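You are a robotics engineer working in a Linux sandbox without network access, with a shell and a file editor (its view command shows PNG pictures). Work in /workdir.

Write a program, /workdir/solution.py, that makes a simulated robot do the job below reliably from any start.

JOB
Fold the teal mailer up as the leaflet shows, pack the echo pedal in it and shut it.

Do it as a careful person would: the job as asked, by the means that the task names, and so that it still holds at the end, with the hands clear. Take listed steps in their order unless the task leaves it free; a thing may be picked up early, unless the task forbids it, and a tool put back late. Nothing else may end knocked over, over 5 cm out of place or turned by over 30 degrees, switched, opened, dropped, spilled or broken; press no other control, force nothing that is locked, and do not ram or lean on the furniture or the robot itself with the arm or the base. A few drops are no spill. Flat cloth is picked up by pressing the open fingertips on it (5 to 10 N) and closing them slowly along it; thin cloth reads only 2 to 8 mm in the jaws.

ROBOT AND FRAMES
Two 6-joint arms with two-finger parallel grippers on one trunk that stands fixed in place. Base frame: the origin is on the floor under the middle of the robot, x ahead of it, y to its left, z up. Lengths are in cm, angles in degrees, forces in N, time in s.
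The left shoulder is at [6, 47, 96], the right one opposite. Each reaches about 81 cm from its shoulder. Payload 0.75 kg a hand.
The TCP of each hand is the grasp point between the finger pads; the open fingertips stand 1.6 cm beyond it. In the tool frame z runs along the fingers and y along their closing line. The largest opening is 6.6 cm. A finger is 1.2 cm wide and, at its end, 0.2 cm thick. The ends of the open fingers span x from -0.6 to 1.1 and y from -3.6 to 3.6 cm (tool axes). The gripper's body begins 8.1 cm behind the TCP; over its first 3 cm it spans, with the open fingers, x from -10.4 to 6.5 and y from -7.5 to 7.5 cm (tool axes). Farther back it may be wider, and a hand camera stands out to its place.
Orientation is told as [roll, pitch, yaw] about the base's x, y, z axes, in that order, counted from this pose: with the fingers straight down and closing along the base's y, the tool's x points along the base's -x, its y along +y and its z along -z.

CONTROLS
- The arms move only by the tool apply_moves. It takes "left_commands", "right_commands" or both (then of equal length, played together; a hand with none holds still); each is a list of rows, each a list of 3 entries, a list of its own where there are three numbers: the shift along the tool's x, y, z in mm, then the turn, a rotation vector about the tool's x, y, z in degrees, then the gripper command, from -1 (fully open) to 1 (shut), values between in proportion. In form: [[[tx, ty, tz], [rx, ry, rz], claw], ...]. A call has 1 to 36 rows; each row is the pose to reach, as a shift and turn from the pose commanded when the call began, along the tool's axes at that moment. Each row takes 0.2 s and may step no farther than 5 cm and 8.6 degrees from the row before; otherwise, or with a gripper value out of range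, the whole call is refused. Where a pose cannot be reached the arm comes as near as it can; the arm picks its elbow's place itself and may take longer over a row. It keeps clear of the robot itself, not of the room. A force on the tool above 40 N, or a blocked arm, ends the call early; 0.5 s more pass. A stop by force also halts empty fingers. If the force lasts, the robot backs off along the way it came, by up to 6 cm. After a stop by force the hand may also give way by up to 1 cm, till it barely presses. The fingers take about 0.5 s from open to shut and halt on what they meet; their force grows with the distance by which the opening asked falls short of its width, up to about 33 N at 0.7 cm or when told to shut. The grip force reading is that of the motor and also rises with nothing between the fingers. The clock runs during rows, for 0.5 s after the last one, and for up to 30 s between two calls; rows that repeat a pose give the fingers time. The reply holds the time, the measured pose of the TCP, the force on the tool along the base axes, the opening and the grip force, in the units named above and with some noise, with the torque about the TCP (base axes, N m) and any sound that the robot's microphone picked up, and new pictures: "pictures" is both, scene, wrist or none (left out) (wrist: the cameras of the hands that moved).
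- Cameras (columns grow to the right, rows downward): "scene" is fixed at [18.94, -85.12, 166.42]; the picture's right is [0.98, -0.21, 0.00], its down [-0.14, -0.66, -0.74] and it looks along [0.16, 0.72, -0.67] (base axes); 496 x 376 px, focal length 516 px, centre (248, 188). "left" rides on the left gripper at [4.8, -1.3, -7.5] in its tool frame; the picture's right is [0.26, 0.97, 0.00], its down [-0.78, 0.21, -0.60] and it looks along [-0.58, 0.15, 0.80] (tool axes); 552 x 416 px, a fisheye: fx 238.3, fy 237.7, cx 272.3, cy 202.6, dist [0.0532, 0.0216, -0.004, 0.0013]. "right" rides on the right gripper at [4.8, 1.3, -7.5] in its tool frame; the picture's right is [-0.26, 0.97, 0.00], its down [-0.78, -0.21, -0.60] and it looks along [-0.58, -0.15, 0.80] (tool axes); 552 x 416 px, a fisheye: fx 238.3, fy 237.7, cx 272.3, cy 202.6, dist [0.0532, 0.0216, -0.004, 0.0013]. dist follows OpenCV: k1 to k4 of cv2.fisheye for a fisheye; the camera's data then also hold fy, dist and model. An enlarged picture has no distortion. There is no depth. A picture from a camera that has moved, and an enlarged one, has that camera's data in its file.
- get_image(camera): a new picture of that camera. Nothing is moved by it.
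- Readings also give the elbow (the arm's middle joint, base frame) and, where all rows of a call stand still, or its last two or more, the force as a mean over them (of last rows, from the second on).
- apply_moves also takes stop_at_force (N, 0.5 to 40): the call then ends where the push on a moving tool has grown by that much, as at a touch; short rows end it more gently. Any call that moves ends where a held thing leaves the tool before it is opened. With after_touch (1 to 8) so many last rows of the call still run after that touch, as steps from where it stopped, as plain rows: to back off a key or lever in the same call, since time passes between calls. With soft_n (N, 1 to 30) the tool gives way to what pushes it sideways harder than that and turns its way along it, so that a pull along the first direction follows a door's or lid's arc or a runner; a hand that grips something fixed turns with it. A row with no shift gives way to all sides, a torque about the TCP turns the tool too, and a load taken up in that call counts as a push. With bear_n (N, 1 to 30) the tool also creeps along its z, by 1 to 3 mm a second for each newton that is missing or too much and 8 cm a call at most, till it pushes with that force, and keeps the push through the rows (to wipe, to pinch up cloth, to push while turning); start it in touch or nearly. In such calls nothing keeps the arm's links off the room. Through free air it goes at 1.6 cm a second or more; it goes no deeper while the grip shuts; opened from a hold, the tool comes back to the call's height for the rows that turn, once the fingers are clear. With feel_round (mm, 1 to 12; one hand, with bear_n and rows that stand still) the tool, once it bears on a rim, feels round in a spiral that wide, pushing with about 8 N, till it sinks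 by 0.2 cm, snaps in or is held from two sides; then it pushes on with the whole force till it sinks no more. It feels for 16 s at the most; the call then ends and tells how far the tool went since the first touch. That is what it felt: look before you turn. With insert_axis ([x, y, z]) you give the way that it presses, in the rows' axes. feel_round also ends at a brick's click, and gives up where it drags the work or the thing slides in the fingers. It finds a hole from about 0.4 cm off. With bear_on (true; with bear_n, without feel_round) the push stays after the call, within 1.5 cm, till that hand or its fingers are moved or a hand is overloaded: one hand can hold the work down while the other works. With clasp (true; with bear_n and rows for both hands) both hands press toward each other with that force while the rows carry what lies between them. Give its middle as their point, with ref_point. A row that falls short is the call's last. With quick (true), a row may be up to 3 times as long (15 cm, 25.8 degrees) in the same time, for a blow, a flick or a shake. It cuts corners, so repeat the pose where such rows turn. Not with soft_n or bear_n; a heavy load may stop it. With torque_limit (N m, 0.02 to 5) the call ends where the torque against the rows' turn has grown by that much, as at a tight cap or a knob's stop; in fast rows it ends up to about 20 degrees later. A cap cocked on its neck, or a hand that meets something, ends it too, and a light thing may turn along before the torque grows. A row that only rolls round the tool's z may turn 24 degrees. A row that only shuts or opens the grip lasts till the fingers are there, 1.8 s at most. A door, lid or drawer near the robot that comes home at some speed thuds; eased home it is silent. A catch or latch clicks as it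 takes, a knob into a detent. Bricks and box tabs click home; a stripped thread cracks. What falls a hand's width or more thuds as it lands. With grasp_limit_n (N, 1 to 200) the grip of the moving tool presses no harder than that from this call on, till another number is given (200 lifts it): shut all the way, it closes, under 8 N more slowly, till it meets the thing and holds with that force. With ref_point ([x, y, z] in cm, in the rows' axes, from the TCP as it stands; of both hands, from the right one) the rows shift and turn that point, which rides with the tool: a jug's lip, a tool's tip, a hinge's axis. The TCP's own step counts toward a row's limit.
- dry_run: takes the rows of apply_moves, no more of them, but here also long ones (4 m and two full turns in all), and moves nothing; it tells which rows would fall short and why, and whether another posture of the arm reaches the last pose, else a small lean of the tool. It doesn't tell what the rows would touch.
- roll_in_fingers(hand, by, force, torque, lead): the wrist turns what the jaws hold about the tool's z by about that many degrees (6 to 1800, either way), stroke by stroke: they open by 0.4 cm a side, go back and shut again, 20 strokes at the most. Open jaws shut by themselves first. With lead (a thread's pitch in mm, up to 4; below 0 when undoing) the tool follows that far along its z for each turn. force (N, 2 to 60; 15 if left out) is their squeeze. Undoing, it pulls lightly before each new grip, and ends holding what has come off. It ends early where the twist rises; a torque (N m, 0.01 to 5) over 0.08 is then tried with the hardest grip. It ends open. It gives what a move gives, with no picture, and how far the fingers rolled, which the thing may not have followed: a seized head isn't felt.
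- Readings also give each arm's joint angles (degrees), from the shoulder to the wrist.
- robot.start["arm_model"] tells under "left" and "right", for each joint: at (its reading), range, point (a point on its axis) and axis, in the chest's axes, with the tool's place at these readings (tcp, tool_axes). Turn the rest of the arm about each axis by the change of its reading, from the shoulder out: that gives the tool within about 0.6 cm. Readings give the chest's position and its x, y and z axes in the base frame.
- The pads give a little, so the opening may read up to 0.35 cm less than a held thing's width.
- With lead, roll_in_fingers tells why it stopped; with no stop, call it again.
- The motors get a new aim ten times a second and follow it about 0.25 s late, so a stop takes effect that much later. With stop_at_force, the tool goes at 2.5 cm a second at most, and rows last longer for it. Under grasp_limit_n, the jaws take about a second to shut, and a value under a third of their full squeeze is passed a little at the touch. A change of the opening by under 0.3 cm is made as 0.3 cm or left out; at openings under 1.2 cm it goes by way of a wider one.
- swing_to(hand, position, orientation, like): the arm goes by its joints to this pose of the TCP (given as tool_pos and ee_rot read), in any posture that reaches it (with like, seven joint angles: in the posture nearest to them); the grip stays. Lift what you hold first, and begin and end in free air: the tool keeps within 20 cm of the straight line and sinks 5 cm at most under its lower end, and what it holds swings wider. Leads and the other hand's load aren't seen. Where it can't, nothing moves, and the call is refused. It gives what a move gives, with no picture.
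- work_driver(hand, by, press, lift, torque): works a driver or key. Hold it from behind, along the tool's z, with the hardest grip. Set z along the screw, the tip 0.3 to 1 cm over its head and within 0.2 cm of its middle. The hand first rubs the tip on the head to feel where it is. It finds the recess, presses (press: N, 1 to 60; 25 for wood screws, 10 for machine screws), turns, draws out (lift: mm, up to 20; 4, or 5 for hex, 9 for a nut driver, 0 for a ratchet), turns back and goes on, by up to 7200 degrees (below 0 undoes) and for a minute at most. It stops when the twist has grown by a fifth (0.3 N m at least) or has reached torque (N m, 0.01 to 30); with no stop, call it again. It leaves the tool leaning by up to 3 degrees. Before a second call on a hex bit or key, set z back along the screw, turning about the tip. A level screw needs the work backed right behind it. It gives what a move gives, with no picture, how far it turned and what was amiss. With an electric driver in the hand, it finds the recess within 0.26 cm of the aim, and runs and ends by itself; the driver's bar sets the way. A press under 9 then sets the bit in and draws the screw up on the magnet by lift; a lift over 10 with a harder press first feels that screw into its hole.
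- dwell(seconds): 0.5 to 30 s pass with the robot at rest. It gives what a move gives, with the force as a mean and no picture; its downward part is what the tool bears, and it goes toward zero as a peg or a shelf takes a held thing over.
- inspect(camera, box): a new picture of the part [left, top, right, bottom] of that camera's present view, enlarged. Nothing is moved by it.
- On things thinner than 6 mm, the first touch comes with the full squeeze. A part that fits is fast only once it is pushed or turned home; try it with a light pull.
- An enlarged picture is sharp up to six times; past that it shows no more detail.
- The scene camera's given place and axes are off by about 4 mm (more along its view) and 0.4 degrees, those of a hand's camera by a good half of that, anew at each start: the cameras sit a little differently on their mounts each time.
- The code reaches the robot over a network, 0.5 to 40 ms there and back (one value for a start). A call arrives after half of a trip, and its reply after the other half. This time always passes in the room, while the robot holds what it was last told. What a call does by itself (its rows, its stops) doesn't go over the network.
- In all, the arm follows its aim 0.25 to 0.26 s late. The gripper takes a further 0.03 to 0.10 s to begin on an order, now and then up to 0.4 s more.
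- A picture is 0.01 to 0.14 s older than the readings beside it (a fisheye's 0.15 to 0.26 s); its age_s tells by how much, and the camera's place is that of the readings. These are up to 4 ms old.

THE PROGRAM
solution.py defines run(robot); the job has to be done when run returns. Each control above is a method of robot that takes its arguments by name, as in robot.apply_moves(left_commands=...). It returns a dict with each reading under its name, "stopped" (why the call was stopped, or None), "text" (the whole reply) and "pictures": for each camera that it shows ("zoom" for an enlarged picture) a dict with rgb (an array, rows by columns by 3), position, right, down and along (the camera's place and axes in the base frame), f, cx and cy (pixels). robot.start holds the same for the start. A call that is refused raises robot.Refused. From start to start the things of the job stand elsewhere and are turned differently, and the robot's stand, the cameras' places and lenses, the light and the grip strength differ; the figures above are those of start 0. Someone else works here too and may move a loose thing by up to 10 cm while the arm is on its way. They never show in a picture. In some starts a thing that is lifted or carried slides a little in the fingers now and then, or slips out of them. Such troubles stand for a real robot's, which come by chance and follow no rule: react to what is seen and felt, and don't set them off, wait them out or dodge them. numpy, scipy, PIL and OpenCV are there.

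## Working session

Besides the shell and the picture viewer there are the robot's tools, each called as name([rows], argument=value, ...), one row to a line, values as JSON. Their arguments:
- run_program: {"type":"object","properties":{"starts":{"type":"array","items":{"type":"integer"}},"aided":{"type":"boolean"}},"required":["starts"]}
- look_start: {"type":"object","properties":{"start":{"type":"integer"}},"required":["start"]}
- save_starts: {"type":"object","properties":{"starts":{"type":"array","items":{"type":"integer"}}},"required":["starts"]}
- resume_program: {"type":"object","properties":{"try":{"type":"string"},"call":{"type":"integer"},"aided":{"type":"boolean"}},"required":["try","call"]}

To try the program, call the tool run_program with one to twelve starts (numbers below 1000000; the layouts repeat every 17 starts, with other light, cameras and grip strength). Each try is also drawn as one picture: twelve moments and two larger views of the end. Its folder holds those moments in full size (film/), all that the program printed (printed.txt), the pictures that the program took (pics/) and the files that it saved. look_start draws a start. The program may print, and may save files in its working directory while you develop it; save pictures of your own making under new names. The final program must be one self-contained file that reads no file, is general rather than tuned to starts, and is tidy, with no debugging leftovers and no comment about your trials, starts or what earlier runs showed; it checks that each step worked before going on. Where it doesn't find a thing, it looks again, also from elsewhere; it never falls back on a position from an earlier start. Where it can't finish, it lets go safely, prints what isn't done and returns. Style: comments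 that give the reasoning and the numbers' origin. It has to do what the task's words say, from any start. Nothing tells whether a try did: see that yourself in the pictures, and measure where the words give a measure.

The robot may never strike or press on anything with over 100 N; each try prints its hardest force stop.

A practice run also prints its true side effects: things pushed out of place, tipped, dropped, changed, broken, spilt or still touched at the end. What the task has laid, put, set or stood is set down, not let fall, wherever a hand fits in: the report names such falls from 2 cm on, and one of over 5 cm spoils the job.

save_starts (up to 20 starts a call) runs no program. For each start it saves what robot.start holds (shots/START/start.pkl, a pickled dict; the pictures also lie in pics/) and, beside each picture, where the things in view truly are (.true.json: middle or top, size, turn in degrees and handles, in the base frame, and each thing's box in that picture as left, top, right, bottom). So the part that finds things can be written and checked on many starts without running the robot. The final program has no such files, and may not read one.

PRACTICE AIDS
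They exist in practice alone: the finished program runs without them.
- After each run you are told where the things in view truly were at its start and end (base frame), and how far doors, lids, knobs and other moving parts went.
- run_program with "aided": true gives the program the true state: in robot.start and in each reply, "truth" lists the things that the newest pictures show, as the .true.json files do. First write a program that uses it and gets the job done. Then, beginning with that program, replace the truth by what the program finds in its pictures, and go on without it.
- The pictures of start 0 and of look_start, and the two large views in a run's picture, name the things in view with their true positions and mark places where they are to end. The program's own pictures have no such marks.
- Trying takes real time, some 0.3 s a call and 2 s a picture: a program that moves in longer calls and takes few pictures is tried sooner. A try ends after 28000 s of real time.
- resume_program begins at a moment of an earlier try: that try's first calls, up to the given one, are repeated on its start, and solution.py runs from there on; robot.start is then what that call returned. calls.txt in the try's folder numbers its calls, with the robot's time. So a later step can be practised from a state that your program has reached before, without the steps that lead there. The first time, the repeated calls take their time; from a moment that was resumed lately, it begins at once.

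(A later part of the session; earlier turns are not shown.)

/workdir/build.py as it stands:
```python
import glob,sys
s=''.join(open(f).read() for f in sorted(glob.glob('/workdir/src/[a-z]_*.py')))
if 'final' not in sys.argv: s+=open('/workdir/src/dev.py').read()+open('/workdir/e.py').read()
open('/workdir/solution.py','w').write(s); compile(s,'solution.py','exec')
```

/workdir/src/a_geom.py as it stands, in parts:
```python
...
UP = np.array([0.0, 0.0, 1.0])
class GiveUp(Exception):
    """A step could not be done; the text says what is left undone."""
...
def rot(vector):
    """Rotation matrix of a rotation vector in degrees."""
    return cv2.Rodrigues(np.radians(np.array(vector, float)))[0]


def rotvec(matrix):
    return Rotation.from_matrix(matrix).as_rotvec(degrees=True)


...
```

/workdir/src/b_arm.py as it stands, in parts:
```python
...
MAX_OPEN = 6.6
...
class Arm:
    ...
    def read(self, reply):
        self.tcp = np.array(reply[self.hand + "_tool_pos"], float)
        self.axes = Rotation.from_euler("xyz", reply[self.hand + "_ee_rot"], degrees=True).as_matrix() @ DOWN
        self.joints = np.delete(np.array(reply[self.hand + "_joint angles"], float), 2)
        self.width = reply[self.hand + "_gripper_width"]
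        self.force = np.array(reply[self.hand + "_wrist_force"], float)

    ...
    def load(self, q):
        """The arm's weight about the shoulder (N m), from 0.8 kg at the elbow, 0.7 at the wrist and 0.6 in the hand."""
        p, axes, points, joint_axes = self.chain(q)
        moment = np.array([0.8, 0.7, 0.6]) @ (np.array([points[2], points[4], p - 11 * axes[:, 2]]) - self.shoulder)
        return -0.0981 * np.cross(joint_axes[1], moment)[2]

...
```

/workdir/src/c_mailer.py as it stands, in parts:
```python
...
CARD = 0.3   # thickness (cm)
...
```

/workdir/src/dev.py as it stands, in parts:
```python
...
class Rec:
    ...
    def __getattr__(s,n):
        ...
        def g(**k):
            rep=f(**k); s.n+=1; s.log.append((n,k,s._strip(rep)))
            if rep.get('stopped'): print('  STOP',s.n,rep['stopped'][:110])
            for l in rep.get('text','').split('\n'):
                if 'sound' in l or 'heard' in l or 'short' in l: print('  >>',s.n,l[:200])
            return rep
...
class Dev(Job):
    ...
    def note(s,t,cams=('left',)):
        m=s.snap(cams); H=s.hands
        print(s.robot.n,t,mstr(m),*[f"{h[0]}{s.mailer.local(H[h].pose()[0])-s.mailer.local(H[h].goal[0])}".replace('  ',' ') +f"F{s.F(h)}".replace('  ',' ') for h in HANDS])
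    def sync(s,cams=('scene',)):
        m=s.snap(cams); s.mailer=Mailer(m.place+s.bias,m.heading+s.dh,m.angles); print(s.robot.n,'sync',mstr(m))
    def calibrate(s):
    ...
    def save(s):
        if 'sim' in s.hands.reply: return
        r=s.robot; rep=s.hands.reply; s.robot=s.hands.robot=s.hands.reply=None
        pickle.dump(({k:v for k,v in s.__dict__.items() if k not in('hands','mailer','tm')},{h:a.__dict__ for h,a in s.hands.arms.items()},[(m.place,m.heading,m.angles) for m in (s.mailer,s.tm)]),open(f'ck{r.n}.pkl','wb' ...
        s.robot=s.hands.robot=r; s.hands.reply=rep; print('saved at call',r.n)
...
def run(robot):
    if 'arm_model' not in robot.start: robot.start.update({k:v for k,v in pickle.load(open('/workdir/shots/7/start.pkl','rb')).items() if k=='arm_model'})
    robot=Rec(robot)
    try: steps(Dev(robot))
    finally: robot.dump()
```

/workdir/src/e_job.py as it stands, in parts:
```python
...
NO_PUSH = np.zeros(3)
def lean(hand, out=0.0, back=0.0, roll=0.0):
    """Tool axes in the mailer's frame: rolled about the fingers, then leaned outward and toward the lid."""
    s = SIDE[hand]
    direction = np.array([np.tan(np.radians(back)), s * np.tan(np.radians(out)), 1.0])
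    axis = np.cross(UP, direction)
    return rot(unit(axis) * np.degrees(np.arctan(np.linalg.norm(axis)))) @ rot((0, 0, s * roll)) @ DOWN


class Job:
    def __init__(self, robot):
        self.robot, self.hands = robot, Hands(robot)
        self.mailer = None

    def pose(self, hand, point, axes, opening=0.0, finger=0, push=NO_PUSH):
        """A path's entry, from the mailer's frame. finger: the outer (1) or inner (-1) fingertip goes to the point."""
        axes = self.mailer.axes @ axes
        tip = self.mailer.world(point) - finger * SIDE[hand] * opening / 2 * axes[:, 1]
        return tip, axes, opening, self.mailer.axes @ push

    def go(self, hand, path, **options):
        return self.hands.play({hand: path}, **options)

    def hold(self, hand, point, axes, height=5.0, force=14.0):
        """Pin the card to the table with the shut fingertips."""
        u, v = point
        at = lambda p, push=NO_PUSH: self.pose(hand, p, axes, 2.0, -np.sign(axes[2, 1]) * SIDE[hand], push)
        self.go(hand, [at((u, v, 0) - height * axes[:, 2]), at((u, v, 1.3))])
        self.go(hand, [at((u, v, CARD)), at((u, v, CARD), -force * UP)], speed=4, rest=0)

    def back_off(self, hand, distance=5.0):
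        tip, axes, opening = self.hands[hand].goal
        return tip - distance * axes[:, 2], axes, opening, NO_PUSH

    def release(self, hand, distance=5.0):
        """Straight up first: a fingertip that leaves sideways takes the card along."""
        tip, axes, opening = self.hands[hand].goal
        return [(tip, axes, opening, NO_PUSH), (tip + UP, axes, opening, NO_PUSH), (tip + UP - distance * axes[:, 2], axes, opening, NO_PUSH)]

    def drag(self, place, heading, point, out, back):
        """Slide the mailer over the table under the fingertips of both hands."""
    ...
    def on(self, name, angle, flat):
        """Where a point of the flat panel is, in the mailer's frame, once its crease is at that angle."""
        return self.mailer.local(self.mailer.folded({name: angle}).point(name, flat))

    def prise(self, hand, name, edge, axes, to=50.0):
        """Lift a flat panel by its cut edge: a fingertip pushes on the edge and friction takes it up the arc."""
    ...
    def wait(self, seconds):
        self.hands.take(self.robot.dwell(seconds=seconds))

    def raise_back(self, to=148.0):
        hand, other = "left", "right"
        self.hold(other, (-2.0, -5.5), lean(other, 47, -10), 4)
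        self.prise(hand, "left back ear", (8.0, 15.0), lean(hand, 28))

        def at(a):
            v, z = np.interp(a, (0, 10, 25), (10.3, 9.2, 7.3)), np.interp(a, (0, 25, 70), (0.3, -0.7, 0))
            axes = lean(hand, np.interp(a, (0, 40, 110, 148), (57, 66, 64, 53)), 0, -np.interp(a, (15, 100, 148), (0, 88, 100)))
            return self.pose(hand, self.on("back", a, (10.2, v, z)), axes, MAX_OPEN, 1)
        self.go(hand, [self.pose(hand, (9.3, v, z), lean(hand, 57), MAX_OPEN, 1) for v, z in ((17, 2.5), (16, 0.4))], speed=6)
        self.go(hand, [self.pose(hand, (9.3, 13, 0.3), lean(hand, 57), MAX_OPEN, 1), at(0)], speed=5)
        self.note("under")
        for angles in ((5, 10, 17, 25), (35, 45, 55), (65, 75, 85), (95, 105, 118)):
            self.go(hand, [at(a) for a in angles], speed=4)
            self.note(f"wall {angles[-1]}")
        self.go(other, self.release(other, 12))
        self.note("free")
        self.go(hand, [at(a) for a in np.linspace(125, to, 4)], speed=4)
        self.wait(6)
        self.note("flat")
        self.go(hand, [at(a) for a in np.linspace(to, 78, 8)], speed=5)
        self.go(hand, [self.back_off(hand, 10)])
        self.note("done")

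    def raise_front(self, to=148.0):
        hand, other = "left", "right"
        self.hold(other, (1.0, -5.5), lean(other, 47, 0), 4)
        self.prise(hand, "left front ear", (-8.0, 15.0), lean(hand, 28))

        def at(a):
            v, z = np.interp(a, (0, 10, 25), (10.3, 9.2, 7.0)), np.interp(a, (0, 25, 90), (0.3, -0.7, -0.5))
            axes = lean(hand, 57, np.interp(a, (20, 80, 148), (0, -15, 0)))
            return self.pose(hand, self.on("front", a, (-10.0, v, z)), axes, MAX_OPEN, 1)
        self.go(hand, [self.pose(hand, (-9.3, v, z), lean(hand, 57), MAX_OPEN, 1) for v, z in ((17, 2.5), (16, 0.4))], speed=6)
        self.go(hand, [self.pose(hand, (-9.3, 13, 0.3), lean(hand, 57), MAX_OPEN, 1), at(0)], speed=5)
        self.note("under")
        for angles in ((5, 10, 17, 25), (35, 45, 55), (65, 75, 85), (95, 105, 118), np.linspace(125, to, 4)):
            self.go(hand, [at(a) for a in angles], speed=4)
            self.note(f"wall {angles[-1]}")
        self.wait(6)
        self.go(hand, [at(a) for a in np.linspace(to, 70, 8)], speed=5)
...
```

```bash
cd /workdir && cat sim.py s1.py ls.sh tl.py
```

```text
"""local stand-in for path design (no pictures): python3 sim.py [x y heading]"""
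import mujoco,sys,copy,pickle,numpy as np,cv2,importlib.util
from scipy.spatial.transform import Rotation as Ro
def loadsol():
    sp=importlib.util.spec_from_file_location('solution','/workdir/solution.py'); S=importlib.util.module_from_spec(sp); sys.modules['solution']=S; sp.loader.exec_module(S); return S
class Refused(Exception): pass
def f(v): return ' '.join('%.6g'%x for x in np.ravel(v))
PAR=dict(k=0.5,lo=-30,mu_card=.5,mu_table=.5,mu_finger=1.,dens=.045)
class Sim:
    Refused=Refused
    def __init__(s,S,place=(32,1),heading=0,angles=None,pedal=(56,-22,30),**par):
        s.S=S; s.par=P={**PAR,**par}; meshes=[]
        def mesh(n,v): meshes.append(f'<mesh name="{n}" vertex="{f(np.array(v)/100)}"/>'); return n
        def panel(n):
            p=S.PANELS[n]; o=p.outline
            if 'inner' in n: o=o[abs(o[:,1])<21.4]
            if 'top' in n: o=o.copy()
            area=cv2.contourArea(o.astype(np.float32)); k=n.replace(' ','_')
            g=f'<geom name="{k}" type="mesh" mesh="{mesh(k,[[*q,z] for q in o for z in (0.025,S.CARD-0.025)])}" mass="{area*P["dens"]/1000}" friction="{P["mu_card"]}" rgba=".1 .6 .7 1" contype="1" conaffinity="7"/>'
            kids=''.join(panel(c) for c in S.NAMES if S.PANELS[c].parent==n)
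            if n=='base': return f'<body name="base" pos="{place[0]/100} {place[1]/100} .7398" euler="0 0 {heading}"><freejoint/>{g}{kids}</body>'
            L=np.ptp(o[np.abs((o-p.pivot[:2])@[p.axis[1],-p.axis[0]])<.1]@p.axis[:2])/100
            kk=P['k']*L
            return f'<body name="{k}"><joint name="{k}" pos="{f(p.pivot/100)}" axis="{f(p.axis)}" stiffness="{kk}" damping="{kk*.02}" armature="2e-5" range="{P["lo"]} 172" frictionloss="{kk*.02}"/>{g}{kids}</body>'
        def box(n,x,y,z,c='.3 .3 .3'): 
            b=np.array([x,y,z])/100; return f'<geom name="{n}" type="box" pos="{f(b.mean(1))}" size="{f(np.ptp(b,axis=1)/2)}" rgba="{c} 1"'
        arms='';acts=''
        for h,sd in S.SIDE.items():
            A=f' mass="0" contype="{2 if sd>0 else 4}" conaffinity="{13 if sd>0 else 11}" friction="{P["mu_finger"]}"/>'
            ax=[(0,0,-sd),(0,1,0),(0,1,0),(-sd,0,0),(0,1,0),(-sd,0,0)]; pos=[(.06,sd*.47,.96),(0,0,0),(.06,0,.3),(0,0,0),(.3,0,0),(0,0,0)]
            tool=box(h[0]+'.rail',(-2,2),(-7.5,7.5),(-11,-8.1))+A+box(h[0]+'.body',(-2.5,2.5),(-3.5,3.5),(-21,-11))+A+box(h[0]+'.cam',(2,6.5),(-2.5,2.5),(-10,-6.5),'.8 .3 .3')+A+box(h[0]+'.dummy',(-10.4,-2),(-2.3,2.3),(-16,-11))+A
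            for sg in (1,-1):
                v=[(x,sg*y,z) for z,xs,ys in ((1.6,(-.28,.78),(0,.15)),(-3.5,(-1.4,1.9),(.49,2.42)),(-8.1,(-1.6,2),(.9,3.2))) for x in xs for y in ys]
                n=f'{h[0]}.f{"+" if sg>0 else "-"}'
                tool+=f'<body gravcomp="1"><inertial pos="0 0 0" mass=".05" diaginertia="1e-5 1e-5 1e-5"/><joint name="{n}" type="slide" axis="0 {sg} 0" range="0 .033" damping="60" armature=".3"/><geom name="{n}" type="mesh" mesh="{mesh(n,v)}" rgba="{".5 .5 .5" if sg>0 else ".35 .35 .45"} 1"{A}</body>'
            b=f'<body name="{h}" pos=".1996 0 0" quat="{f(Ro.from_matrix(S.FLANGE).as_quat(scalar_first=True))}">{tool}</body>'
            for j in range(5,-1,-1):
                kp=np.degrees(S.STIFFNESS[j]); g={3:f'<geom name="{h[0]}.forearm" type="capsule" fromto="0 0 0 .29 0 0" size=".028" rgba=".3 .3 .3 1"{A}'}.get(j,'')
                b=f'<body pos="{f(pos[j])}" gravcomp="1"><inertial pos="0 0 0" mass=".3" diaginertia="1e-3 1e-3 1e-3"/><joint name="{h}{j}" axis="{f(ax[j])}" damping="{kp*.12}" armature="{kp*.001}" frictionloss="{S.STIFFNESS[j]*(S.FRICTION[j]+6.5*S.FRICTION_PER_LOAD[j])}" solreffriction=".005 1" solimpfriction=".9999 .9999 .001"/>{g}{b}</body>'
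            arms+=b; acts+=''.join(f'<position joint="{h}{j}" kp="{np.degrees(S.STIFFNESS[j])}"/>' for j in range(6))+f'<position joint="{h[0]}.f+" kp="18000" forcerange="-66 66"/>'
        E=' contype="8" conaffinity="7" friction="%g"/>'%P['mu_table']; mail=panel('base')
        eq=''.join(f'<joint joint1="{h[0]}.f+" joint2="{h[0]}.f-" solref=".003 1" solimp=".99 .999 .001"/>' for h in S.HANDS)
        eq+=''.join(f'<connect name="{h}" body1="{h}_inner" body2="base" anchor="0 {sd*.2133} .0015" active="false" solref=".02 1"/>' for h,sd in S.SIDE.items())
        xml=f'''<mujoco><compiler autolimits="true"/><option timestep=".001" integrator="implicitfast" cone="elliptic" impratio="5"/>
        <default><geom solref=".004 1" solimp=".97 .995 .0005"/></default><asset>{"".join(meshes)}</asset><worldbody>
        <geom name="table" type="plane" pos="0 0 .74" size="2 2 .1" rgba=".8 .7 .55 1"{E}{box("platform",(-10,18),(-60,60),(79,82.8),".2 .2 .25")}{E}{box("leaflet",(66,67),(-15,30),(74,90),".9 .9 .9")}{E}
        {mail}<body name="pedal" pos="{pedal[0]/100} {pedal[1]/100} .757" euler="0 0 {pedal[2]}"><freejoint/><geom name="pedal" type="box" size=".047 .022 .017" mass=".2" rgba=".9 .8 .1 1" contype="9" conaffinity="15" friction=".5"/></body>
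        {arms}</worldbody><equality>{eq}</equality><actuator>{acts}</actuator></mujoco>'''
        s.m=m=mujoco.MjModel.from_xml_string(xml); s.d=d=mujoco.MjData(m)
        s.cq=np.array([m.joint(n.replace(' ','_')).qposadr[0] for n in S.CREASES]); s.latched={}
        for h,sd in S.SIDE.items(): m.eq_data[m.equality(h).id][3:6]=[0,sd*.0915,.0035]
        for n,a in (angles or {}).items(): i=s.cq[S.CREASES.index(n)]; d.qpos[i]=m.qpos_spring[i]=np.radians(a)
        s.aq={h:np.array([m.joint(f'{h}{j}').qposadr[0] for j in range(6)]) for h in S.HANDS}
        base={'chest position':[0,0,96],'arm_model':{h:{'point':[[0,0,0],[6,sd*47,0]]} for h,sd in S.SIDE.items()}}
        s.F={h:np.zeros(3) for h in S.HANDS};s.lp={};s.arm={};s.cmd={};s.film=[];s.touch={};s.close={};s.n=0;s.every=.5;s.last=-9;s.quiet=False
        for k,h in enumerate(S.HANDS):
            q=np.array([50,6,100,0,75,30.]); d.qpos[s.aq[h]]=d.ctrl[7*k:7*k+6]=np.radians(q-[0,0,90,0,0,0])
            d.joint(h[0]+'.f+').qpos=d.joint(h[0]+'.f-').qpos=d.ctrl[7*k+6]=.033
        mujoco.mj_forward(m,d); s.start={**base,**s.reply()}
        for h in S.HANDS: s.arm[h]=S.Arm(h,s.start); s.cmd[h]=s.arm[h].read_pose()
    def mailer(s):
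        b=s.d.body('base'); R=b.xmat.reshape(3,3)
        M=s.S.Mailer(b.xpos*100,np.degrees(np.arctan2(R[1,0],R[0,0])),zip(s.S.CREASES,np.degrees(s.d.qpos[s.cq]))); M.tilt=round(np.degrees(np.arccos(min(1,R[2,2])))); return M
    def reply(s,stopped=None):
        r={'t':s.d.time,'stopped':stopped,'text':'','pictures':{},'sim':s.mailer(),'sim_pedal':(s.d.body('pedal').xpos*100,s.d.body('pedal').xmat.reshape(3,3).copy())}
        for h in s.S.HANDS:
            b=s.d.body(h); r[h+'_tool_pos']=b.xpos*100; r[h+'_ee_rot']=Ro.from_matrix(b.xmat.reshape(3,3)@s.S.DOWN).as_euler('xyz',degrees=True)
            r[h+'_joint angles']=np.insert(np.degrees(s.d.qpos[s.aq[h]])+[0,0,90,0,0,0],2,0); r[h+'_gripper_width']=200*s.d.joint(h[0]+'.f+').qpos[0]
            r[h+'_wrist_force']=s.F[h]; r[h+'_gripper_force']=0
        return r
    def forces(s,note=False):
        F={h:np.zeros(3) for h in s.S.HANDS}; w=np.zeros(6); pair={}
        for i,c in enumerate(s.d.contact):
            n=[s.m.geom(g).name for g in c.geom]
            if not any('.' in x for x in n) and not(note and 'table' not in n): continue
            mujoco.mj_contactForce(s.m,s.d,i,w); v=c.frame.reshape(3,3).T@w[:3]
            for x,sg in zip(n,(-1,1)):
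                if '.' in x: F['left' if x[0]=='l' else 'right']+=sg*v
            k='|'.join(sorted(n,key=lambda x:'.' not in x)); pair[k]=pair.get(k,0)+w[0]
        if note:
            s.lp={k:.8*s.lp.get(k,0)+.2*pair.get(k,0) for k in {*s.lp,*pair} if k in pair or s.lp[k]>.05}
            for k in pair: s.touch[k]=max(s.touch.get(k,0),s.lp[k])
        return F
    def aim(s,h,p,R):
        a=s.arm[h]; q,slack=a.solve(p+R@s.S.TIP,R)
        if slack<.5 or abs(q[3])>170 or abs(q[5])>170 or not 10<q[4]<124 or q[1]>68: s.warn.add(f'{h[0]} LIMIT slack{slack:.0f} q{(q/10).round()*10}')
        return np.radians(q+s.S.SAG+s.S.SAG_PER_LOAD*a.load(q)-[0,0,90,0,0,0])
    def go(s,target,T,stop=40):
        d,m=s.d,s.m; c0=d.ctrl.copy(); n=max(1,round(T/.01))
        for i in range(n):
            d.ctrl[:]=c0+(target-c0)*(i+1)/n; mujoco.mj_step(m,d,10); q=d.qpos[s.cq]; r=m.qpos_spring[s.cq]; sat=.63*(q-.127); r=np.maximum(r+np.maximum(sat-r,0)*.004,.82*sat*(sat>0)-9*(sat<=0)); m.qpos_spring[s.cq]=np.minimum(r,q+.52)
            if i%3==0:
                F=s.forces(True); s.F={h:.8*s.F[h]+.2*F[h] for h in F}; A=s.mailer().angles
                for h in s.S.HANDS:
                    if not d.eq_active[m.equality(h).id] and A[h+' outer']>80 and A[h+' top']+A[h+' inner']>175: d.eq_active[m.equality(h).id]=1; s.warn.add('click '+h)
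                if i%15==0: s.near()
                if d.time-s.last>=s.every: s.last=d.time; s.film.append((s.n,d.time,d.qpos.copy()))
                if max(np.linalg.norm(s.F[h]) for h in F)>min(stop,32 if stop<99 else 999): return False
        return True
    def finish(s,ok):
        if not ok:
            for k,h in enumerate(s.S.HANDS): s.d.ctrl[7*k:7*k+6]=s.d.qpos[s.aq[h]]; b=s.d.body(h); s.cmd[h]=b.xpos*100,b.xmat.reshape(3,3).copy()
        s.go(s.d.ctrl.copy(),.5,999); s.n+=1
        if not s.quiet: print(f'   [{s.n} t{s.d.time:.0f}]',' '.join(f'{k}:{v:.0f}' for k,v in s.touch.items() if v>.3),*[f'{k}={v:.1f}' for k,v in s.close.items()],*list(s.warn)[:3])
        s.touch={}; s.close={}; return s.reply(None if ok else 'force')
    def apply_moves(s,left_commands=None,right_commands=None,stop_at_force=40,**k):
        rows={h:c for h,c in zip(s.S.HANDS,(left_commands,right_commands)) if c}; c0=dict(s.cmd); s.warn=set(); ok=True
        for i in range(len(list(rows.values())[0])):
            t=s.d.ctrl.copy()
            for h,c in rows.items():
                p,R=c0[h]; s.cmd[h]=p+R@c[i][0]/10,R@s.S.rot(c[i][1]); j=7*s.S.HANDS.index(h); t[j:j+6]=s.aim(h,*s.cmd[h]); t[j+6]=.0165*(1-c[i][2])-(.002 if c[i][2]>.99 else 0)
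            ok=s.go(t,.2,stop_at_force)
            if not ok: break
        return s.finish(ok)
    def swing_to(s,hand,position,orientation,like=None):
        s.warn=set(); s.cmd[hand]=np.array(position),Ro.from_euler('xyz',orientation,degrees=True).as_matrix()@s.S.DOWN
        t=s.d.ctrl.copy(); j=7*s.S.HANDS.index(hand); t[j:j+6]=s.aim(hand,*s.cmd[hand]); return s.finish(s.go(t,1))
    def dwell(s,seconds):
        s.warn=set(); r=s.m.qpos_spring[s.cq]; s.m.qpos_spring[s.cq]=r+np.maximum(.63*(s.d.qpos[s.cq]-.127)-r,0)*(1-np.exp(-seconds/2.5)); return s.finish(True)
    def near(s):
        m,d=s.m,s.d
        if not hasattr(s,'pairs'):
            N=[m.geom(g).name for g in range(m.ngeom)]
            s.pairs=np.array([(a,b) for a,x in enumerate(N) for b,y in enumerate(N) if '.' in x and (('.' not in y and ('.f' not in x[:3] or 'fore' in x or y in('platform','leaflet'))) or (x[:2]=='l.' and y[:2]=='r.'))]); s.N=N
        a,b=s.pairs.T; close=(np.linalg.norm(d.geom_xpos[a]-d.geom_xpos[b],axis=1)<m.geom_rbound[a]+m.geom_rbound[b]+.012)|(m.geom_rbound[b]==0)
        for a,b in s.pairs[close]:
            x=100*mujoco.mj_geomDistance(m,d,a,b,.012,None); k=s.N[a]+'~'+s.N[b]
            if x<.9: s.close[k]=min(s.close.get(k,9),x)
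    def render(s,qpos,eye,at=None,w=330,h=250,fov=50):
        d=mujoco.MjData(s.m); d.qpos[:]=qpos; mujoco.mj_kinematics(s.m,d)
        at=s.at+np.array(at if at is not None else (2,0,6))/100; eye=at+np.array(eye)/100; z=s.S.unit(at-eye); x=s.S.unit(np.cross(z,[1e-3,0,1])); y=np.cross(z,x); F=w/2/np.tan(np.radians(fov/2))
        img=np.full((h,w,3),(200,180,140),np.uint8); zb=np.zeros((h,w)); from scipy.spatial import ConvexHull
        for g in range(s.m.ngeom):
            G=s.m.geom(g); t=G.type[0]
            if t==0 or G.name in('platform','leaflet'): continue
            if t==7: i=G.dataid[0]; v=s.m.mesh_vert[s.m.mesh_vertadr[i]:][:s.m.mesh_vertnum[i]]
            else: v=np.array([(a,b,c) for a in(-1,1) for b in(-1,1) for c in(-1,1)])*(G.size if t==6 else [G.size[0],G.size[0],G.size[1]])
            v=(d.geom_xpos[g]+v@d.geom_xmat[g].reshape(3,3).T-eye)@np.c_[x,y,z]
            if v[:,2].min()<.03: continue
            H=ConvexHull(v); px=v[:,:2]/v[:,2:]*F+(w/2,h/2); X,Y=np.meshgrid((np.arange(w)-w/2)/F,(np.arange(h)-h/2)/F)
            for e in np.unique(H.equations.round(4),axis=0):
                if e[3]<=0: continue
                mask=np.zeros((h,w),np.uint8); cv2.fillConvexPoly(mask,cv2.convexHull((16*px[abs(v@e[:3]+e[3])<2e-4]).astype(np.int32)),1,shift=4)
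                i=np.nonzero(mask); inv=np.minimum(-(e[0]*X[i]+e[1]*Y[i]+e[2])/e[3],1/v[:,2].min()); k=inv>zb[i]; i=(i[0][k],i[1][k]); zb[i]=inv[k]
                img[i]=np.clip(255*G.rgba[:3]*(.85+.45*e[:3]@[-.45,-.75,-.5])*(1+.08*(g%3-1)),0,255)
        return img
    def sheet(s,t0,t1,n,eyes,name='/workdir/m1.png',cols=4,**k):
        ims=[]; T=np.array([x[1] for x in s.film]); s.at=s.film[int(abs(T-t0).argmin())][2][:3]
        for eye in eyes:
            for t in np.linspace(t0,t1,n):
                c,t,q=s.film[int(abs(T-t).argmin())]; im=s.render(q,eye,**k); cv2.putText(im,f'{c+1} t{t:.1f}',(3,14),0,.45,(255,0,0),1); ims.append(im)
        ims+=[ims[0]*0]*(-len(ims)%cols); cv2.imwrite(name,np.vstack([np.hstack(ims[i:i+cols]) for i in range(0,len(ims),cols)])[...,::-1])
from sim import *
import os,time; os.chdir('/tmp')
S=loadsol(); R=Sim(S,(31.6,-4),19); t=time.time()
try: S.run(R)
finally:
    print(time.time()-t); R.sheet(20,41,8,[(-40,-12,25),(15,50,20)],at=(10,3,6))
cd /workdir; python3 build.py && python3 s1.py "$@" | sed 's/[lr].f[+-]|base:[0-9]* \?//g' | grep -v '^ *\[[0-9]* t[0-9]*\] *$'
import json,glob,sys,numpy as np,cv2
from PIL import Image,ImageDraw
exec(open('/workdir/src/lib0.py').read())
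def load(f):
    d=json.load(open(f[:-4]+'.json')); d={k:(np.array(v) if isinstance(v,list) else v) for k,v in d.items()}
    d['rgb']=np.array(Image.open(f).convert('RGB')); return d
def sheet(ims,c,name,scale=1,labels=None,gamma=1):
    ims=[Image.open(i).convert('RGB') if isinstance(i,str) else Image.fromarray(i) if isinstance(i,np.ndarray) else i for i in ims]
    if gamma!=1: ims=[i.point(lambda v:255*(v/255)**gamma) for i in ims]
    ims=[i.resize((int(i.size[0]*scale),int(i.size[1]*scale)),Image.LANCZOS) for i in ims]
    w=max(i.size[0] for i in ims);h=max(i.size[1] for i in ims)
    r=(len(ims)+c-1)//c
    S=Image.new('RGB',(w*c,h*r)); D=ImageDraw.Draw(S)
    for k,i in enumerate(ims):
        S.paste(i,(w*(k%c),h*(k//c)))
        if labels: D.text((w*(k%c)+3,h*(k//c)+3),str(labels[k]),fill=(255,255,0))
    S.save(name)
def lastrun(): return sorted(glob.glob('/workdir/runs/*'),key=lambda s:int(s.split('/')[-1].split('_')[0]))[-1]
def ortho(pic,o,a,b,ra,rb,s):
    A,B=np.meshgrid(np.arange(ra[0],ra[1],1/s),np.arange(rb[0],rb[1],1/s))
    uv=project(pic,o+A[...,None]*a+B[...,None]*b).astype(np.float32)
    im=cv2.remap(pic['rgb'],uv[...,0],uv[...,1],cv2.INTER_LINEAR)
    return im
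def grid(im,ra,rb,s,step=1):
    im=im.copy(); ov=im.copy()
    for x in range(int(np.ceil(ra[0])),int(ra[1])+1,step):
        X=int((x-ra[0])*s); cv2.line(ov,(X,0),(X,im.shape[0]),(255,0,0) if x%5==0 else (0,0,0),1)
    for y in range(int(np.ceil(rb[0])),int(rb[1])+1,step):
        Y=int((y-rb[0])*s); cv2.line(ov,(0,Y),(im.shape[1],Y),(255,0,0) if y%5==0 else (0,0,0),1)
    im=cv2.addWeighted(im,.7,ov,.3,0)
    for x in range(int(np.ceil(ra[0])),int(ra[1])+1):
        if x%5==0: cv2.putText(im,str(x),(int((x-ra[0])*s)+2,12),0,.45,(255,0,0),1)
    for y in range(int(np.ceil(rb[0])),int(rb[1])+1):
        if y%5==0: cv2.putText(im,str(y),(2,int((y-rb[0])*s)-2),0,.45,(255,0,0),1)
    return im
def loadlog(run):
    """log entries with rgb attached (pictures matched in order per camera)"""
    log=pickle.load(open(run+'/log.pkl','rb')); files={}
    for f in sorted(glob.glob(run+'/pics/*.png'),key=lambda s:int(s.split('/')[-1].split('_')[0])): files.setdefault(f.split('_')[-1][:-4],[]).append(f)
    for n,a,rep in log:
        for c,p in (rep.get('pictures') or {}).items():
            fs=files.get(c,[])
            while fs:
                f=fs.pop(0); j=json.load(open(f[:-4]+'.json'))
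                if np.allclose(j['position'],p['position'],atol=.011) and abs(j['cx']-p['cx'])<.2 and abs(j.get('age_s',0)-p.get('age_s',0))<1e-3: p['file']=f; break
    return log
def rgbof(p): return dict(p,rgb=np.array(Image.open(p['file']).convert('RGB')))
```

View /workdir/start0/pics/000_scene.png

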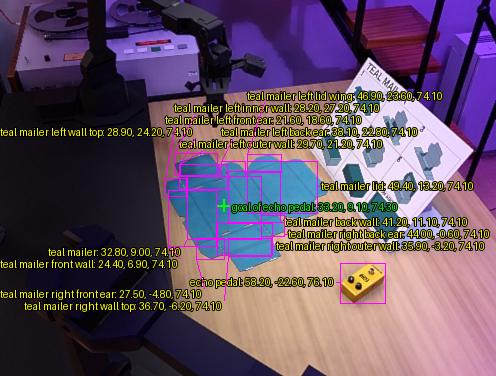

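```bash
cd /workdir && ls runs && ls runs/020* runs/020*/film | head -50 && nproc && free -g && python3 - <<'E'
import json
d=json.load(open('shots/0/pics/000_scene.true.json')) if __import__('os').path.exists('shots/0/pics/000_scene.true.json') else None
import glob
print(glob.glob('shots/0/*')+glob.glob('shots/0/*/*'))
print(json.dumps(d)[:5000])
E
```

```text
002_start10
003_start2
004_start10
005_start10
006_start10
007_start10
008_start10
009_start10
009_start12
009_start7
010_start10
010_start7
011_start10
012_start10
013_start10
014_start10
015_start10
016_start10
017_start10
018_start10
019_start10
020_start10
runs/020_start10:
calls.txt
film
film.png
log.pkl
pics
printed.txt
solution.py

runs/020_start10/film:
00_84s.png
01_91s.png
02_121s.png
03_144s.png
04_164s.png
05_176s.png
06_220s.png
07_235s.png
08_311s.png
09_341s.png
10_397s.png
11_397s.png
2
               total        used        free      shared  buff/cache   available
Mem:               3           0           3           0           0           3
Swap:              0           0           0
['shots/0/start.pkl', 'shots/0/pics', 'shots/0/pics/000_scene.png', 'shots/0/pics/000_left.json', 'shots/0/pics/000_left.png', 'shots/0/pics/000_scene.json', 'shots/0/pics/000_scene.true.json', 'shots/0/pics/000_right.true.json', 'shots/0/pics/000_right.png', 'shots/0/pics/000_left.true.json', 'shots/0/pics/000_right.json']
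{"time_s": 0.0, "things": [{"name": "teal mailer", "centre": [32.8, 9.0, 74.1], "size": [19.6, 11.8, 0.3], "yaw": -76.0, "tilt": 0, "foot_top_z": [74.0, 74.3], "box": [187, 176, 261, 239]}, {"name": "echo pedal", "centre": [58.2, -22.6, 76.1], "size": [4.4, 9.4, 4.3], "yaw": 115.0, "tilt": 0, "foot_top_z": [74.0, 78.3], "box": [340, 263, 385, 303]}, {"name": "teal mailer inside", "top": [33.2, 9.1, 74.3], "size": [15.2, 9.1], "yaw": -76.0}, {"name": "teal mailer left outer wall", "centre": [29.7, 21.2, 74.1], "moves": "turns", "axis": [0.97, 0.25, 0.0], "pivot": [30.4, 18.5, 74.1], "now": -0.0, "shut_open": [90.0, 0.0], "box": [179, 164, 227, 189]}, {"name": "teal mailer back wall", "centre": [41.2, 11.1, 74.1], "moves": "turns", "axis": [0.25, -0.97, 0.0], "pivot": [38.5, 10.5, 74.1], "now": -0.0, "shut_open": [90.0, 0.0], "box": [228, 171, 280, 222]}, {"name": "teal mailer front wall", "centre": [24.4, 6.9, 74.1], "moves": "turns", "axis": [-0.25, 0.97, 0.0], "pivot": [27.1, 7.6, 74.1], "now": 0.0, "shut_open": [90.0, 0.0], "box": [168, 190, 216, 246]}, {"name": "teal mailer left back ear", "centre": [38.1, 22.8, 74.1], "handles": [[37.2, 24.8, 74.1]], "moves": "turns", "axis": [0.97, 0.25, 0.0], "pivot": [38.9, 20.4, 74.1], "now": 0.0, "shut_open": [90.0, 0.0], "box": [221, 161, 245, 176]}, {"name": "teal mailer left wall top", "centre": [28.9, 24.2, 74.1], "moves": "turns", "axis": [0.97, 0.25, 0.0], "pivot": [29.0, 23.9, 74.1], "now": 0.0, "shut_open": [90.0, 0.0], "box": [180, 164, 218, 176]}, {"name": "teal mailer left front ear", "centre": [21.6, 18.6, 74.1], "handles": [[21.4, 20.8, 74.1]], "moves": "turns", "axis": [0.97, 0.25, 0.0], "pivot": [22.0, 16.1, 74.1], "now": -0.0, "shut_open": [90.0, 0.0], "box": [165, 178, 186, 196]}, {"name": "teal mailer left inner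 wall", "centre": [28.2, 27.2, 74.1], "handles": [[27.7, 29.0, 74.1]], "moves": "turns", "axis": [0.97, 0.25, 0.0], "pivot": [28.9, 24.5, 74.1], "now": 0.0, "shut_open": [90.0, 0.0], "box": [174, 153, 217, 175]}, {"name": "teal mailer right outer wall", "centre": [35.9, -3.2, 74.1], "moves": "turns", "axis": [-0.97, -0.25, 0.0], "pivot": [35.2, -0.5, 74.1], "now": -0.0, "shut_open": [90.0, 0.0], "box": [217, 223, 272, 255]}, {"name": "teal mailer lid", "centre": [49.4, 13.2, 74.1], "moves": "turns", "axis": [0.25, -0.97, 0.0], "pivot": [43.8, 11.8, 74.1], "now": -0.0, "shut_open": [90.0, 0.0], "box": [247, 161, 317, 213]}, {"name": "teal mailer left lid wing", "centre": [46.9, 23.6, 74.1], "handles": [[47.7, 25.7, 74.1]], "moves": "turns", "axis": [0.97, 0.25, 0.0], "pivot": [47.1, 21.6, 74.1], "now": 0.0, "shut_open": [90.0, 0.0], "box": [247, 154, 281, 172]}, {"name": "teal mailer right back ear", "centre": [44.0, -0.6, 74.1], "handles": [[44.2, -2.7, 74.1]], "moves": "turns", "axis": [-0.97, -0.25, 0.0], "pivot": [43.6, 2.0, 74.1], "now": 0.0, "shut_open": [90.0, 0.0], "box": [261, 215, 284, 236]}, {"name": "teal mailer right front ear", "centre": [27.5, -4.8, 74.1], "handles": [[28.4, -6.7, 74.1]], "moves": "turns", "axis": [-0.97, -0.25, 0.0], "pivot": [26.7, -2.3, 74.1], "now": -0.0, "shut_open": [90.0, 0.0], "box": [196, 238, 224, 259]}, {"name": "teal mailer right wall top", "centre": [36.7, -6.2, 74.1], "moves": "turns", "axis": [-0.97, -0.25, 0.0], "pivot": [36.6, -5.8, 74.1], "now": 0.0, "shut_open": [90.0, 0.0], "box": [228, 238, 271, 256]}]}
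```

```bash
cd /workdir && python3 - <<'E'
s=open('src/e_job.py').read()
a=s.index('    def raise_back(')
s=s[:a]+'''    def raise_back(self, to=148.0):
        hand, other = "left", "right"
        self.hold(other, (0.0, -4.5), lean(other, 40, -10), 4)
        self.prise(hand, "left back ear", (8.0, 15.0), lean(hand, 28))

        def at(a):
            v, z = np.interp(a, (0, 10, 25), (10.3, 9.2, 8.3)), np.interp(a, (0, 25, 55), (0.3, -0.5, 0))
            along = rot((0, -np.interp(a, (60, 115, 148), (60, 115, 108)), 0)) @ rot((0, 0, -32)) @ lean(hand, 89.99)
            axes = between(lean(hand, 57), along, np.interp(a, (10, 60), (0, 1)))
            opening = np.interp(a, (40, 55, 60, 118, 125, 148), (MAX_OPEN, 2, 0, 0, 1.2, 2.5))
            return self.pose(hand, self.on("back", a, (10.3, v, z + (opening == 0) * CARD / 2)), axes, opening, 1)
        self.go(hand, [self.pose(hand, (9.3, v, z), lean(hand, 57), MAX_OPEN, 1) for v, z in ((17, 2.5), (16, 0.4))], speed=6)
        self.go(hand, [self.pose(hand, (9.3, 13, 0.3), lean(hand, 57), MAX_OPEN, 1), at(0)], speed=5)
        self.note("under")
        for angles in ((5, 10, 17, 25), (32, 40, 48, 55, 60, 60, 60)):
            self.go(hand, [at(a) for a in angles], speed=4)
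            self.note(f"wall {angles[-1]}")
        self.go(other, self.release(other, 14))
        self.note("free")
        for angles in ((70, 80, 90), (100, 110, 118), (125, 132), (140, to)):
            self.go(hand, [at(a) for a in angles], speed=4)
            self.note(f"wall {angles[-1]}")
        self.wait(6)
        self.note("flat")
        self.go(hand, [at(a) for a in (140, 132, 125, 118, 110, 100, 90)], speed=5)
        self.note("back")
        self.go(hand, [self.hands[hand].goal[:2] + (3.0, NO_PUSH)])
        self.go(hand, [self.back_off(hand, 10)])
        self.note("done")

    def raise_front(self, to=150.0):
        hand, other = "left", "right"
        self.hold(other, (1.5, -5.5), lean(other, 40, -25), 4)
        axes = lean(hand, 0, -28, -90)
        edge = np.array([-11.38, 3.5, 0.0])
        at = lambda point: self.pose(hand, point, axes, MAX_OPEN, -1)
        inward = np.array([1.0, 0, 0])
        for end in (50, to):
            self.go(hand, [at(edge - 1.0 * inward + z * UP) for z in (6.0, 1.2)])
            self.go(hand, [at(edge - 1.0 * inward - 0.1 * UP), at(edge + 0.8 * inward - 0.1 * UP)], speed=3)
            self.note("at edge")
            for a0 in range(0, int(end), 50):
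                self.go(hand, [at(self.on("front", a, edge + 1.1 * inward)) for a in np.linspace(a0, a0 + 50, 7)[1:]], speed=3)
                self.note("up")
            if end == 50:
                self.go(hand, [at(self.on("front", end, edge - 1.5 * inward)), at(edge - 2.0 * inward + 3 * UP)], speed=8)
        self.wait(6)
        self.go(hand, [at(self.on("front", a, edge + 1.1 * inward)) for a in np.linspace(to, 75, 7)[1:]], speed=6)
        self.go(hand, [self.back_off(hand, 8)])
        self.note("done")
'''
s=s.replace('''class Job:''','''def between(a, b, share):
    return a @ rot(share * rotvec(a.T @ b))


class Job:''')
open('src/e_job.py','w').write(s)
s=open('src/dev.py').read()
s=s.replace("            if rep.get('stopped'): print('  STOP',s.n,rep['stopped'][:110])","            if rep.get('stopped'):\n                print('  STOP',s.n,rep['stopped'][:110]); s.stops=s.__dict__.get('stops',0)+1\n                if s.stops>1: raise GiveUp('stops')")
s=s.replace("    try: steps(Dev(robot))\n","    try: steps(Dev(robot))\n    except GiveUp as e: print('GIVEUP',e)\n")
open('src/dev.py','w').write(s)
E
cat > e.py <<'E'
def steps(J):
    if 'sim' in J.hands.reply: J.calibrate()
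    else: J.load('011_start10',9)
    J.drag((32.5,1),0,(8.6,12),25,10); J.sync(); J.save()
    J.raise_back(); J.sync(); J.save()
E
sed -i 's/R.sheet(20,41,8/R.sheet(22,45,8/' s1.py; sh ls.sh
```

```text
   [5 t9] l.f+|left_back_ear:3 l.f-|left_back_ear:3 r.f+|right_back_ear:2 r.f-|right_back_ear:2
   [6 t11] l.f+|left_back_ear:4 l.f-|left_back_ear:4 r.f+|right_back_ear:3 r.f-|right_back_ear:3
   [7 t13] l.f+|left_back_ear:2 l.f-|left_back_ear:1 r.f+|right_back_ear:2 r.f-|right_back_ear:2
7 sync [32.54 1.12 h0.3] 
   [11 t22] l.f+|table:14 l.f+|left_back_ear:6
11 at edge [32.58 1.10 h0.1]  l[0.28 0.72 0.19]F[0 5 0] r[ 0.04 -0.06 0.09]F[ 0 -1 14]
   [12 t25] l.f+|left_back_ear:12
12 up [32.70 0.92 h-1.0] l.be42 l[0.71 0.73 0.41]F[1 6 6] r[ 0.08 -0.08 0.09]F[ 0 -1 14]
   [13 t27] l.f+|left_back_ear:9
13 off [32.70 0.91 h-1.0] l.be19 l[ 0.01 -0.05 0.03]F[0 0 0] r[ 0.08 -0.08 0.09]F[ 0 0 14]
15 under [32.70 0.91 h-1.0] l.be24 l[-0.05 0.06 -0.06]F[0 0 0] r[ 0.07 -0.08 0.09]F[ 0 0 14]
   [16 t33] l.f+|left_back_ear:4
16 wall 25 [32.74 0.87 h-1.4] back3 lid-5 l.be112 l[ 0.26 0.52 -0.41]F[1 3 0] r[ 0.08 -0.08 0.09]F[ 0 -1 14]
   [17 t37] l.f+|left_back_ear:3
17 wall 60 [32.76 0.83 h-1.6] back5 lid-6 l.be103 l[-0.01 0.05 0.1 ]F[0 0 0] r[ 0.08 -0.08 0.09]F[ 0 0 14]
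18 free [32.47 -1.07 h-2.3] back3 lid-4 flap1 l.be77 l[-0.01 0.05 0.11]F[0 0 0] r[ 0.03 0.07 -0.17]F[0 0 0]
19 wall 90 [31.88 -1.57 h-0.0] back3 lid-5 l.be77 l[ 0.07 -0.  0.02]F[0 0 0] r[ 0.03 0.07 -0.17]F[0 0 0]
   [20 t43]  l LIMIT slack26 q[  30.   30.  120.  120.   40. -170.] l LIMIT slack27 q[ 40.  30. 120. 130.  50. 180.]
20 wall 118 [31.75 -1.70 h0.5] back2 lid-3 flap1 l.be62 l[ 0.08 -0.02 0.06]F[0 0 0] r[ 0.03 0.07 -0.17]F[0 0 0]
   [21 t45]  l.cam~left_inner=0.0
21 wall 132 [31.75 -1.70 h0.5] back2 lid-3 flap1 l.be62 l[ 0.04 -0.01 0.05]F[0 0 0] r[ 0.03 0.07 -0.17]F[0 0 0]
   [22 t46]  l.cam~left_inner=0.0 l.cam~table=0.5 l LIMIT slack29 q[ 40.  40. 130. 130.  50. 170.]
22 wall 148.0 [31.75 -1.70 h0.5] back2 lid-3 flap1 l.be62 l[ 0.05 -0.01 0.06]F[0 0 0] r[ 0.03 0.07 -0.17]F[0 0 0]
   [23 t47]  l.cam~table=0.5 l.cam~left_inner=0.3
23 flat [31.75 -1.70 h0.5] back2 lid-3 flap1 l.be62 l[ 0.05 -0.01 0.06]F[0 0 0] r[ 0.03 0.07 -0.17]F[0 0 0]
   [24 t50] l.f+|left_back_ear:0 l.cam~table=0.5 l.cam~left_inner=0.0 l LIMIT slack26 q[  30.   30.  120.  120.   40. -170.] l LIMIT slack28 q[ 40.  30. 130. 130.  50. 170.] l LIMIT slack27 q[ 40.  30. 120. 130.  50. 180.]
24 back [32.21 -1.56 h-1.7] lid-1 l.be62 l[-0.07 0.  -0.01]F[0 0 0] r[ 0.03 0.07 -0.17]F[0 0 0]
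   [25 t51] l.f+|left_back_ear:0
26 done [32.99 -1.36 h-5.3] back2 lid-3 flap1 l.be62 l[ 0.03 -0.06 -0.1 ]F[0 0 0] r[ 0.03 0.07 -0.17]F[0 0 0]
26 sync [32.99 -1.36 h-5.3] back2 lid-3 flap1 l.be62
18.11853814125061
```

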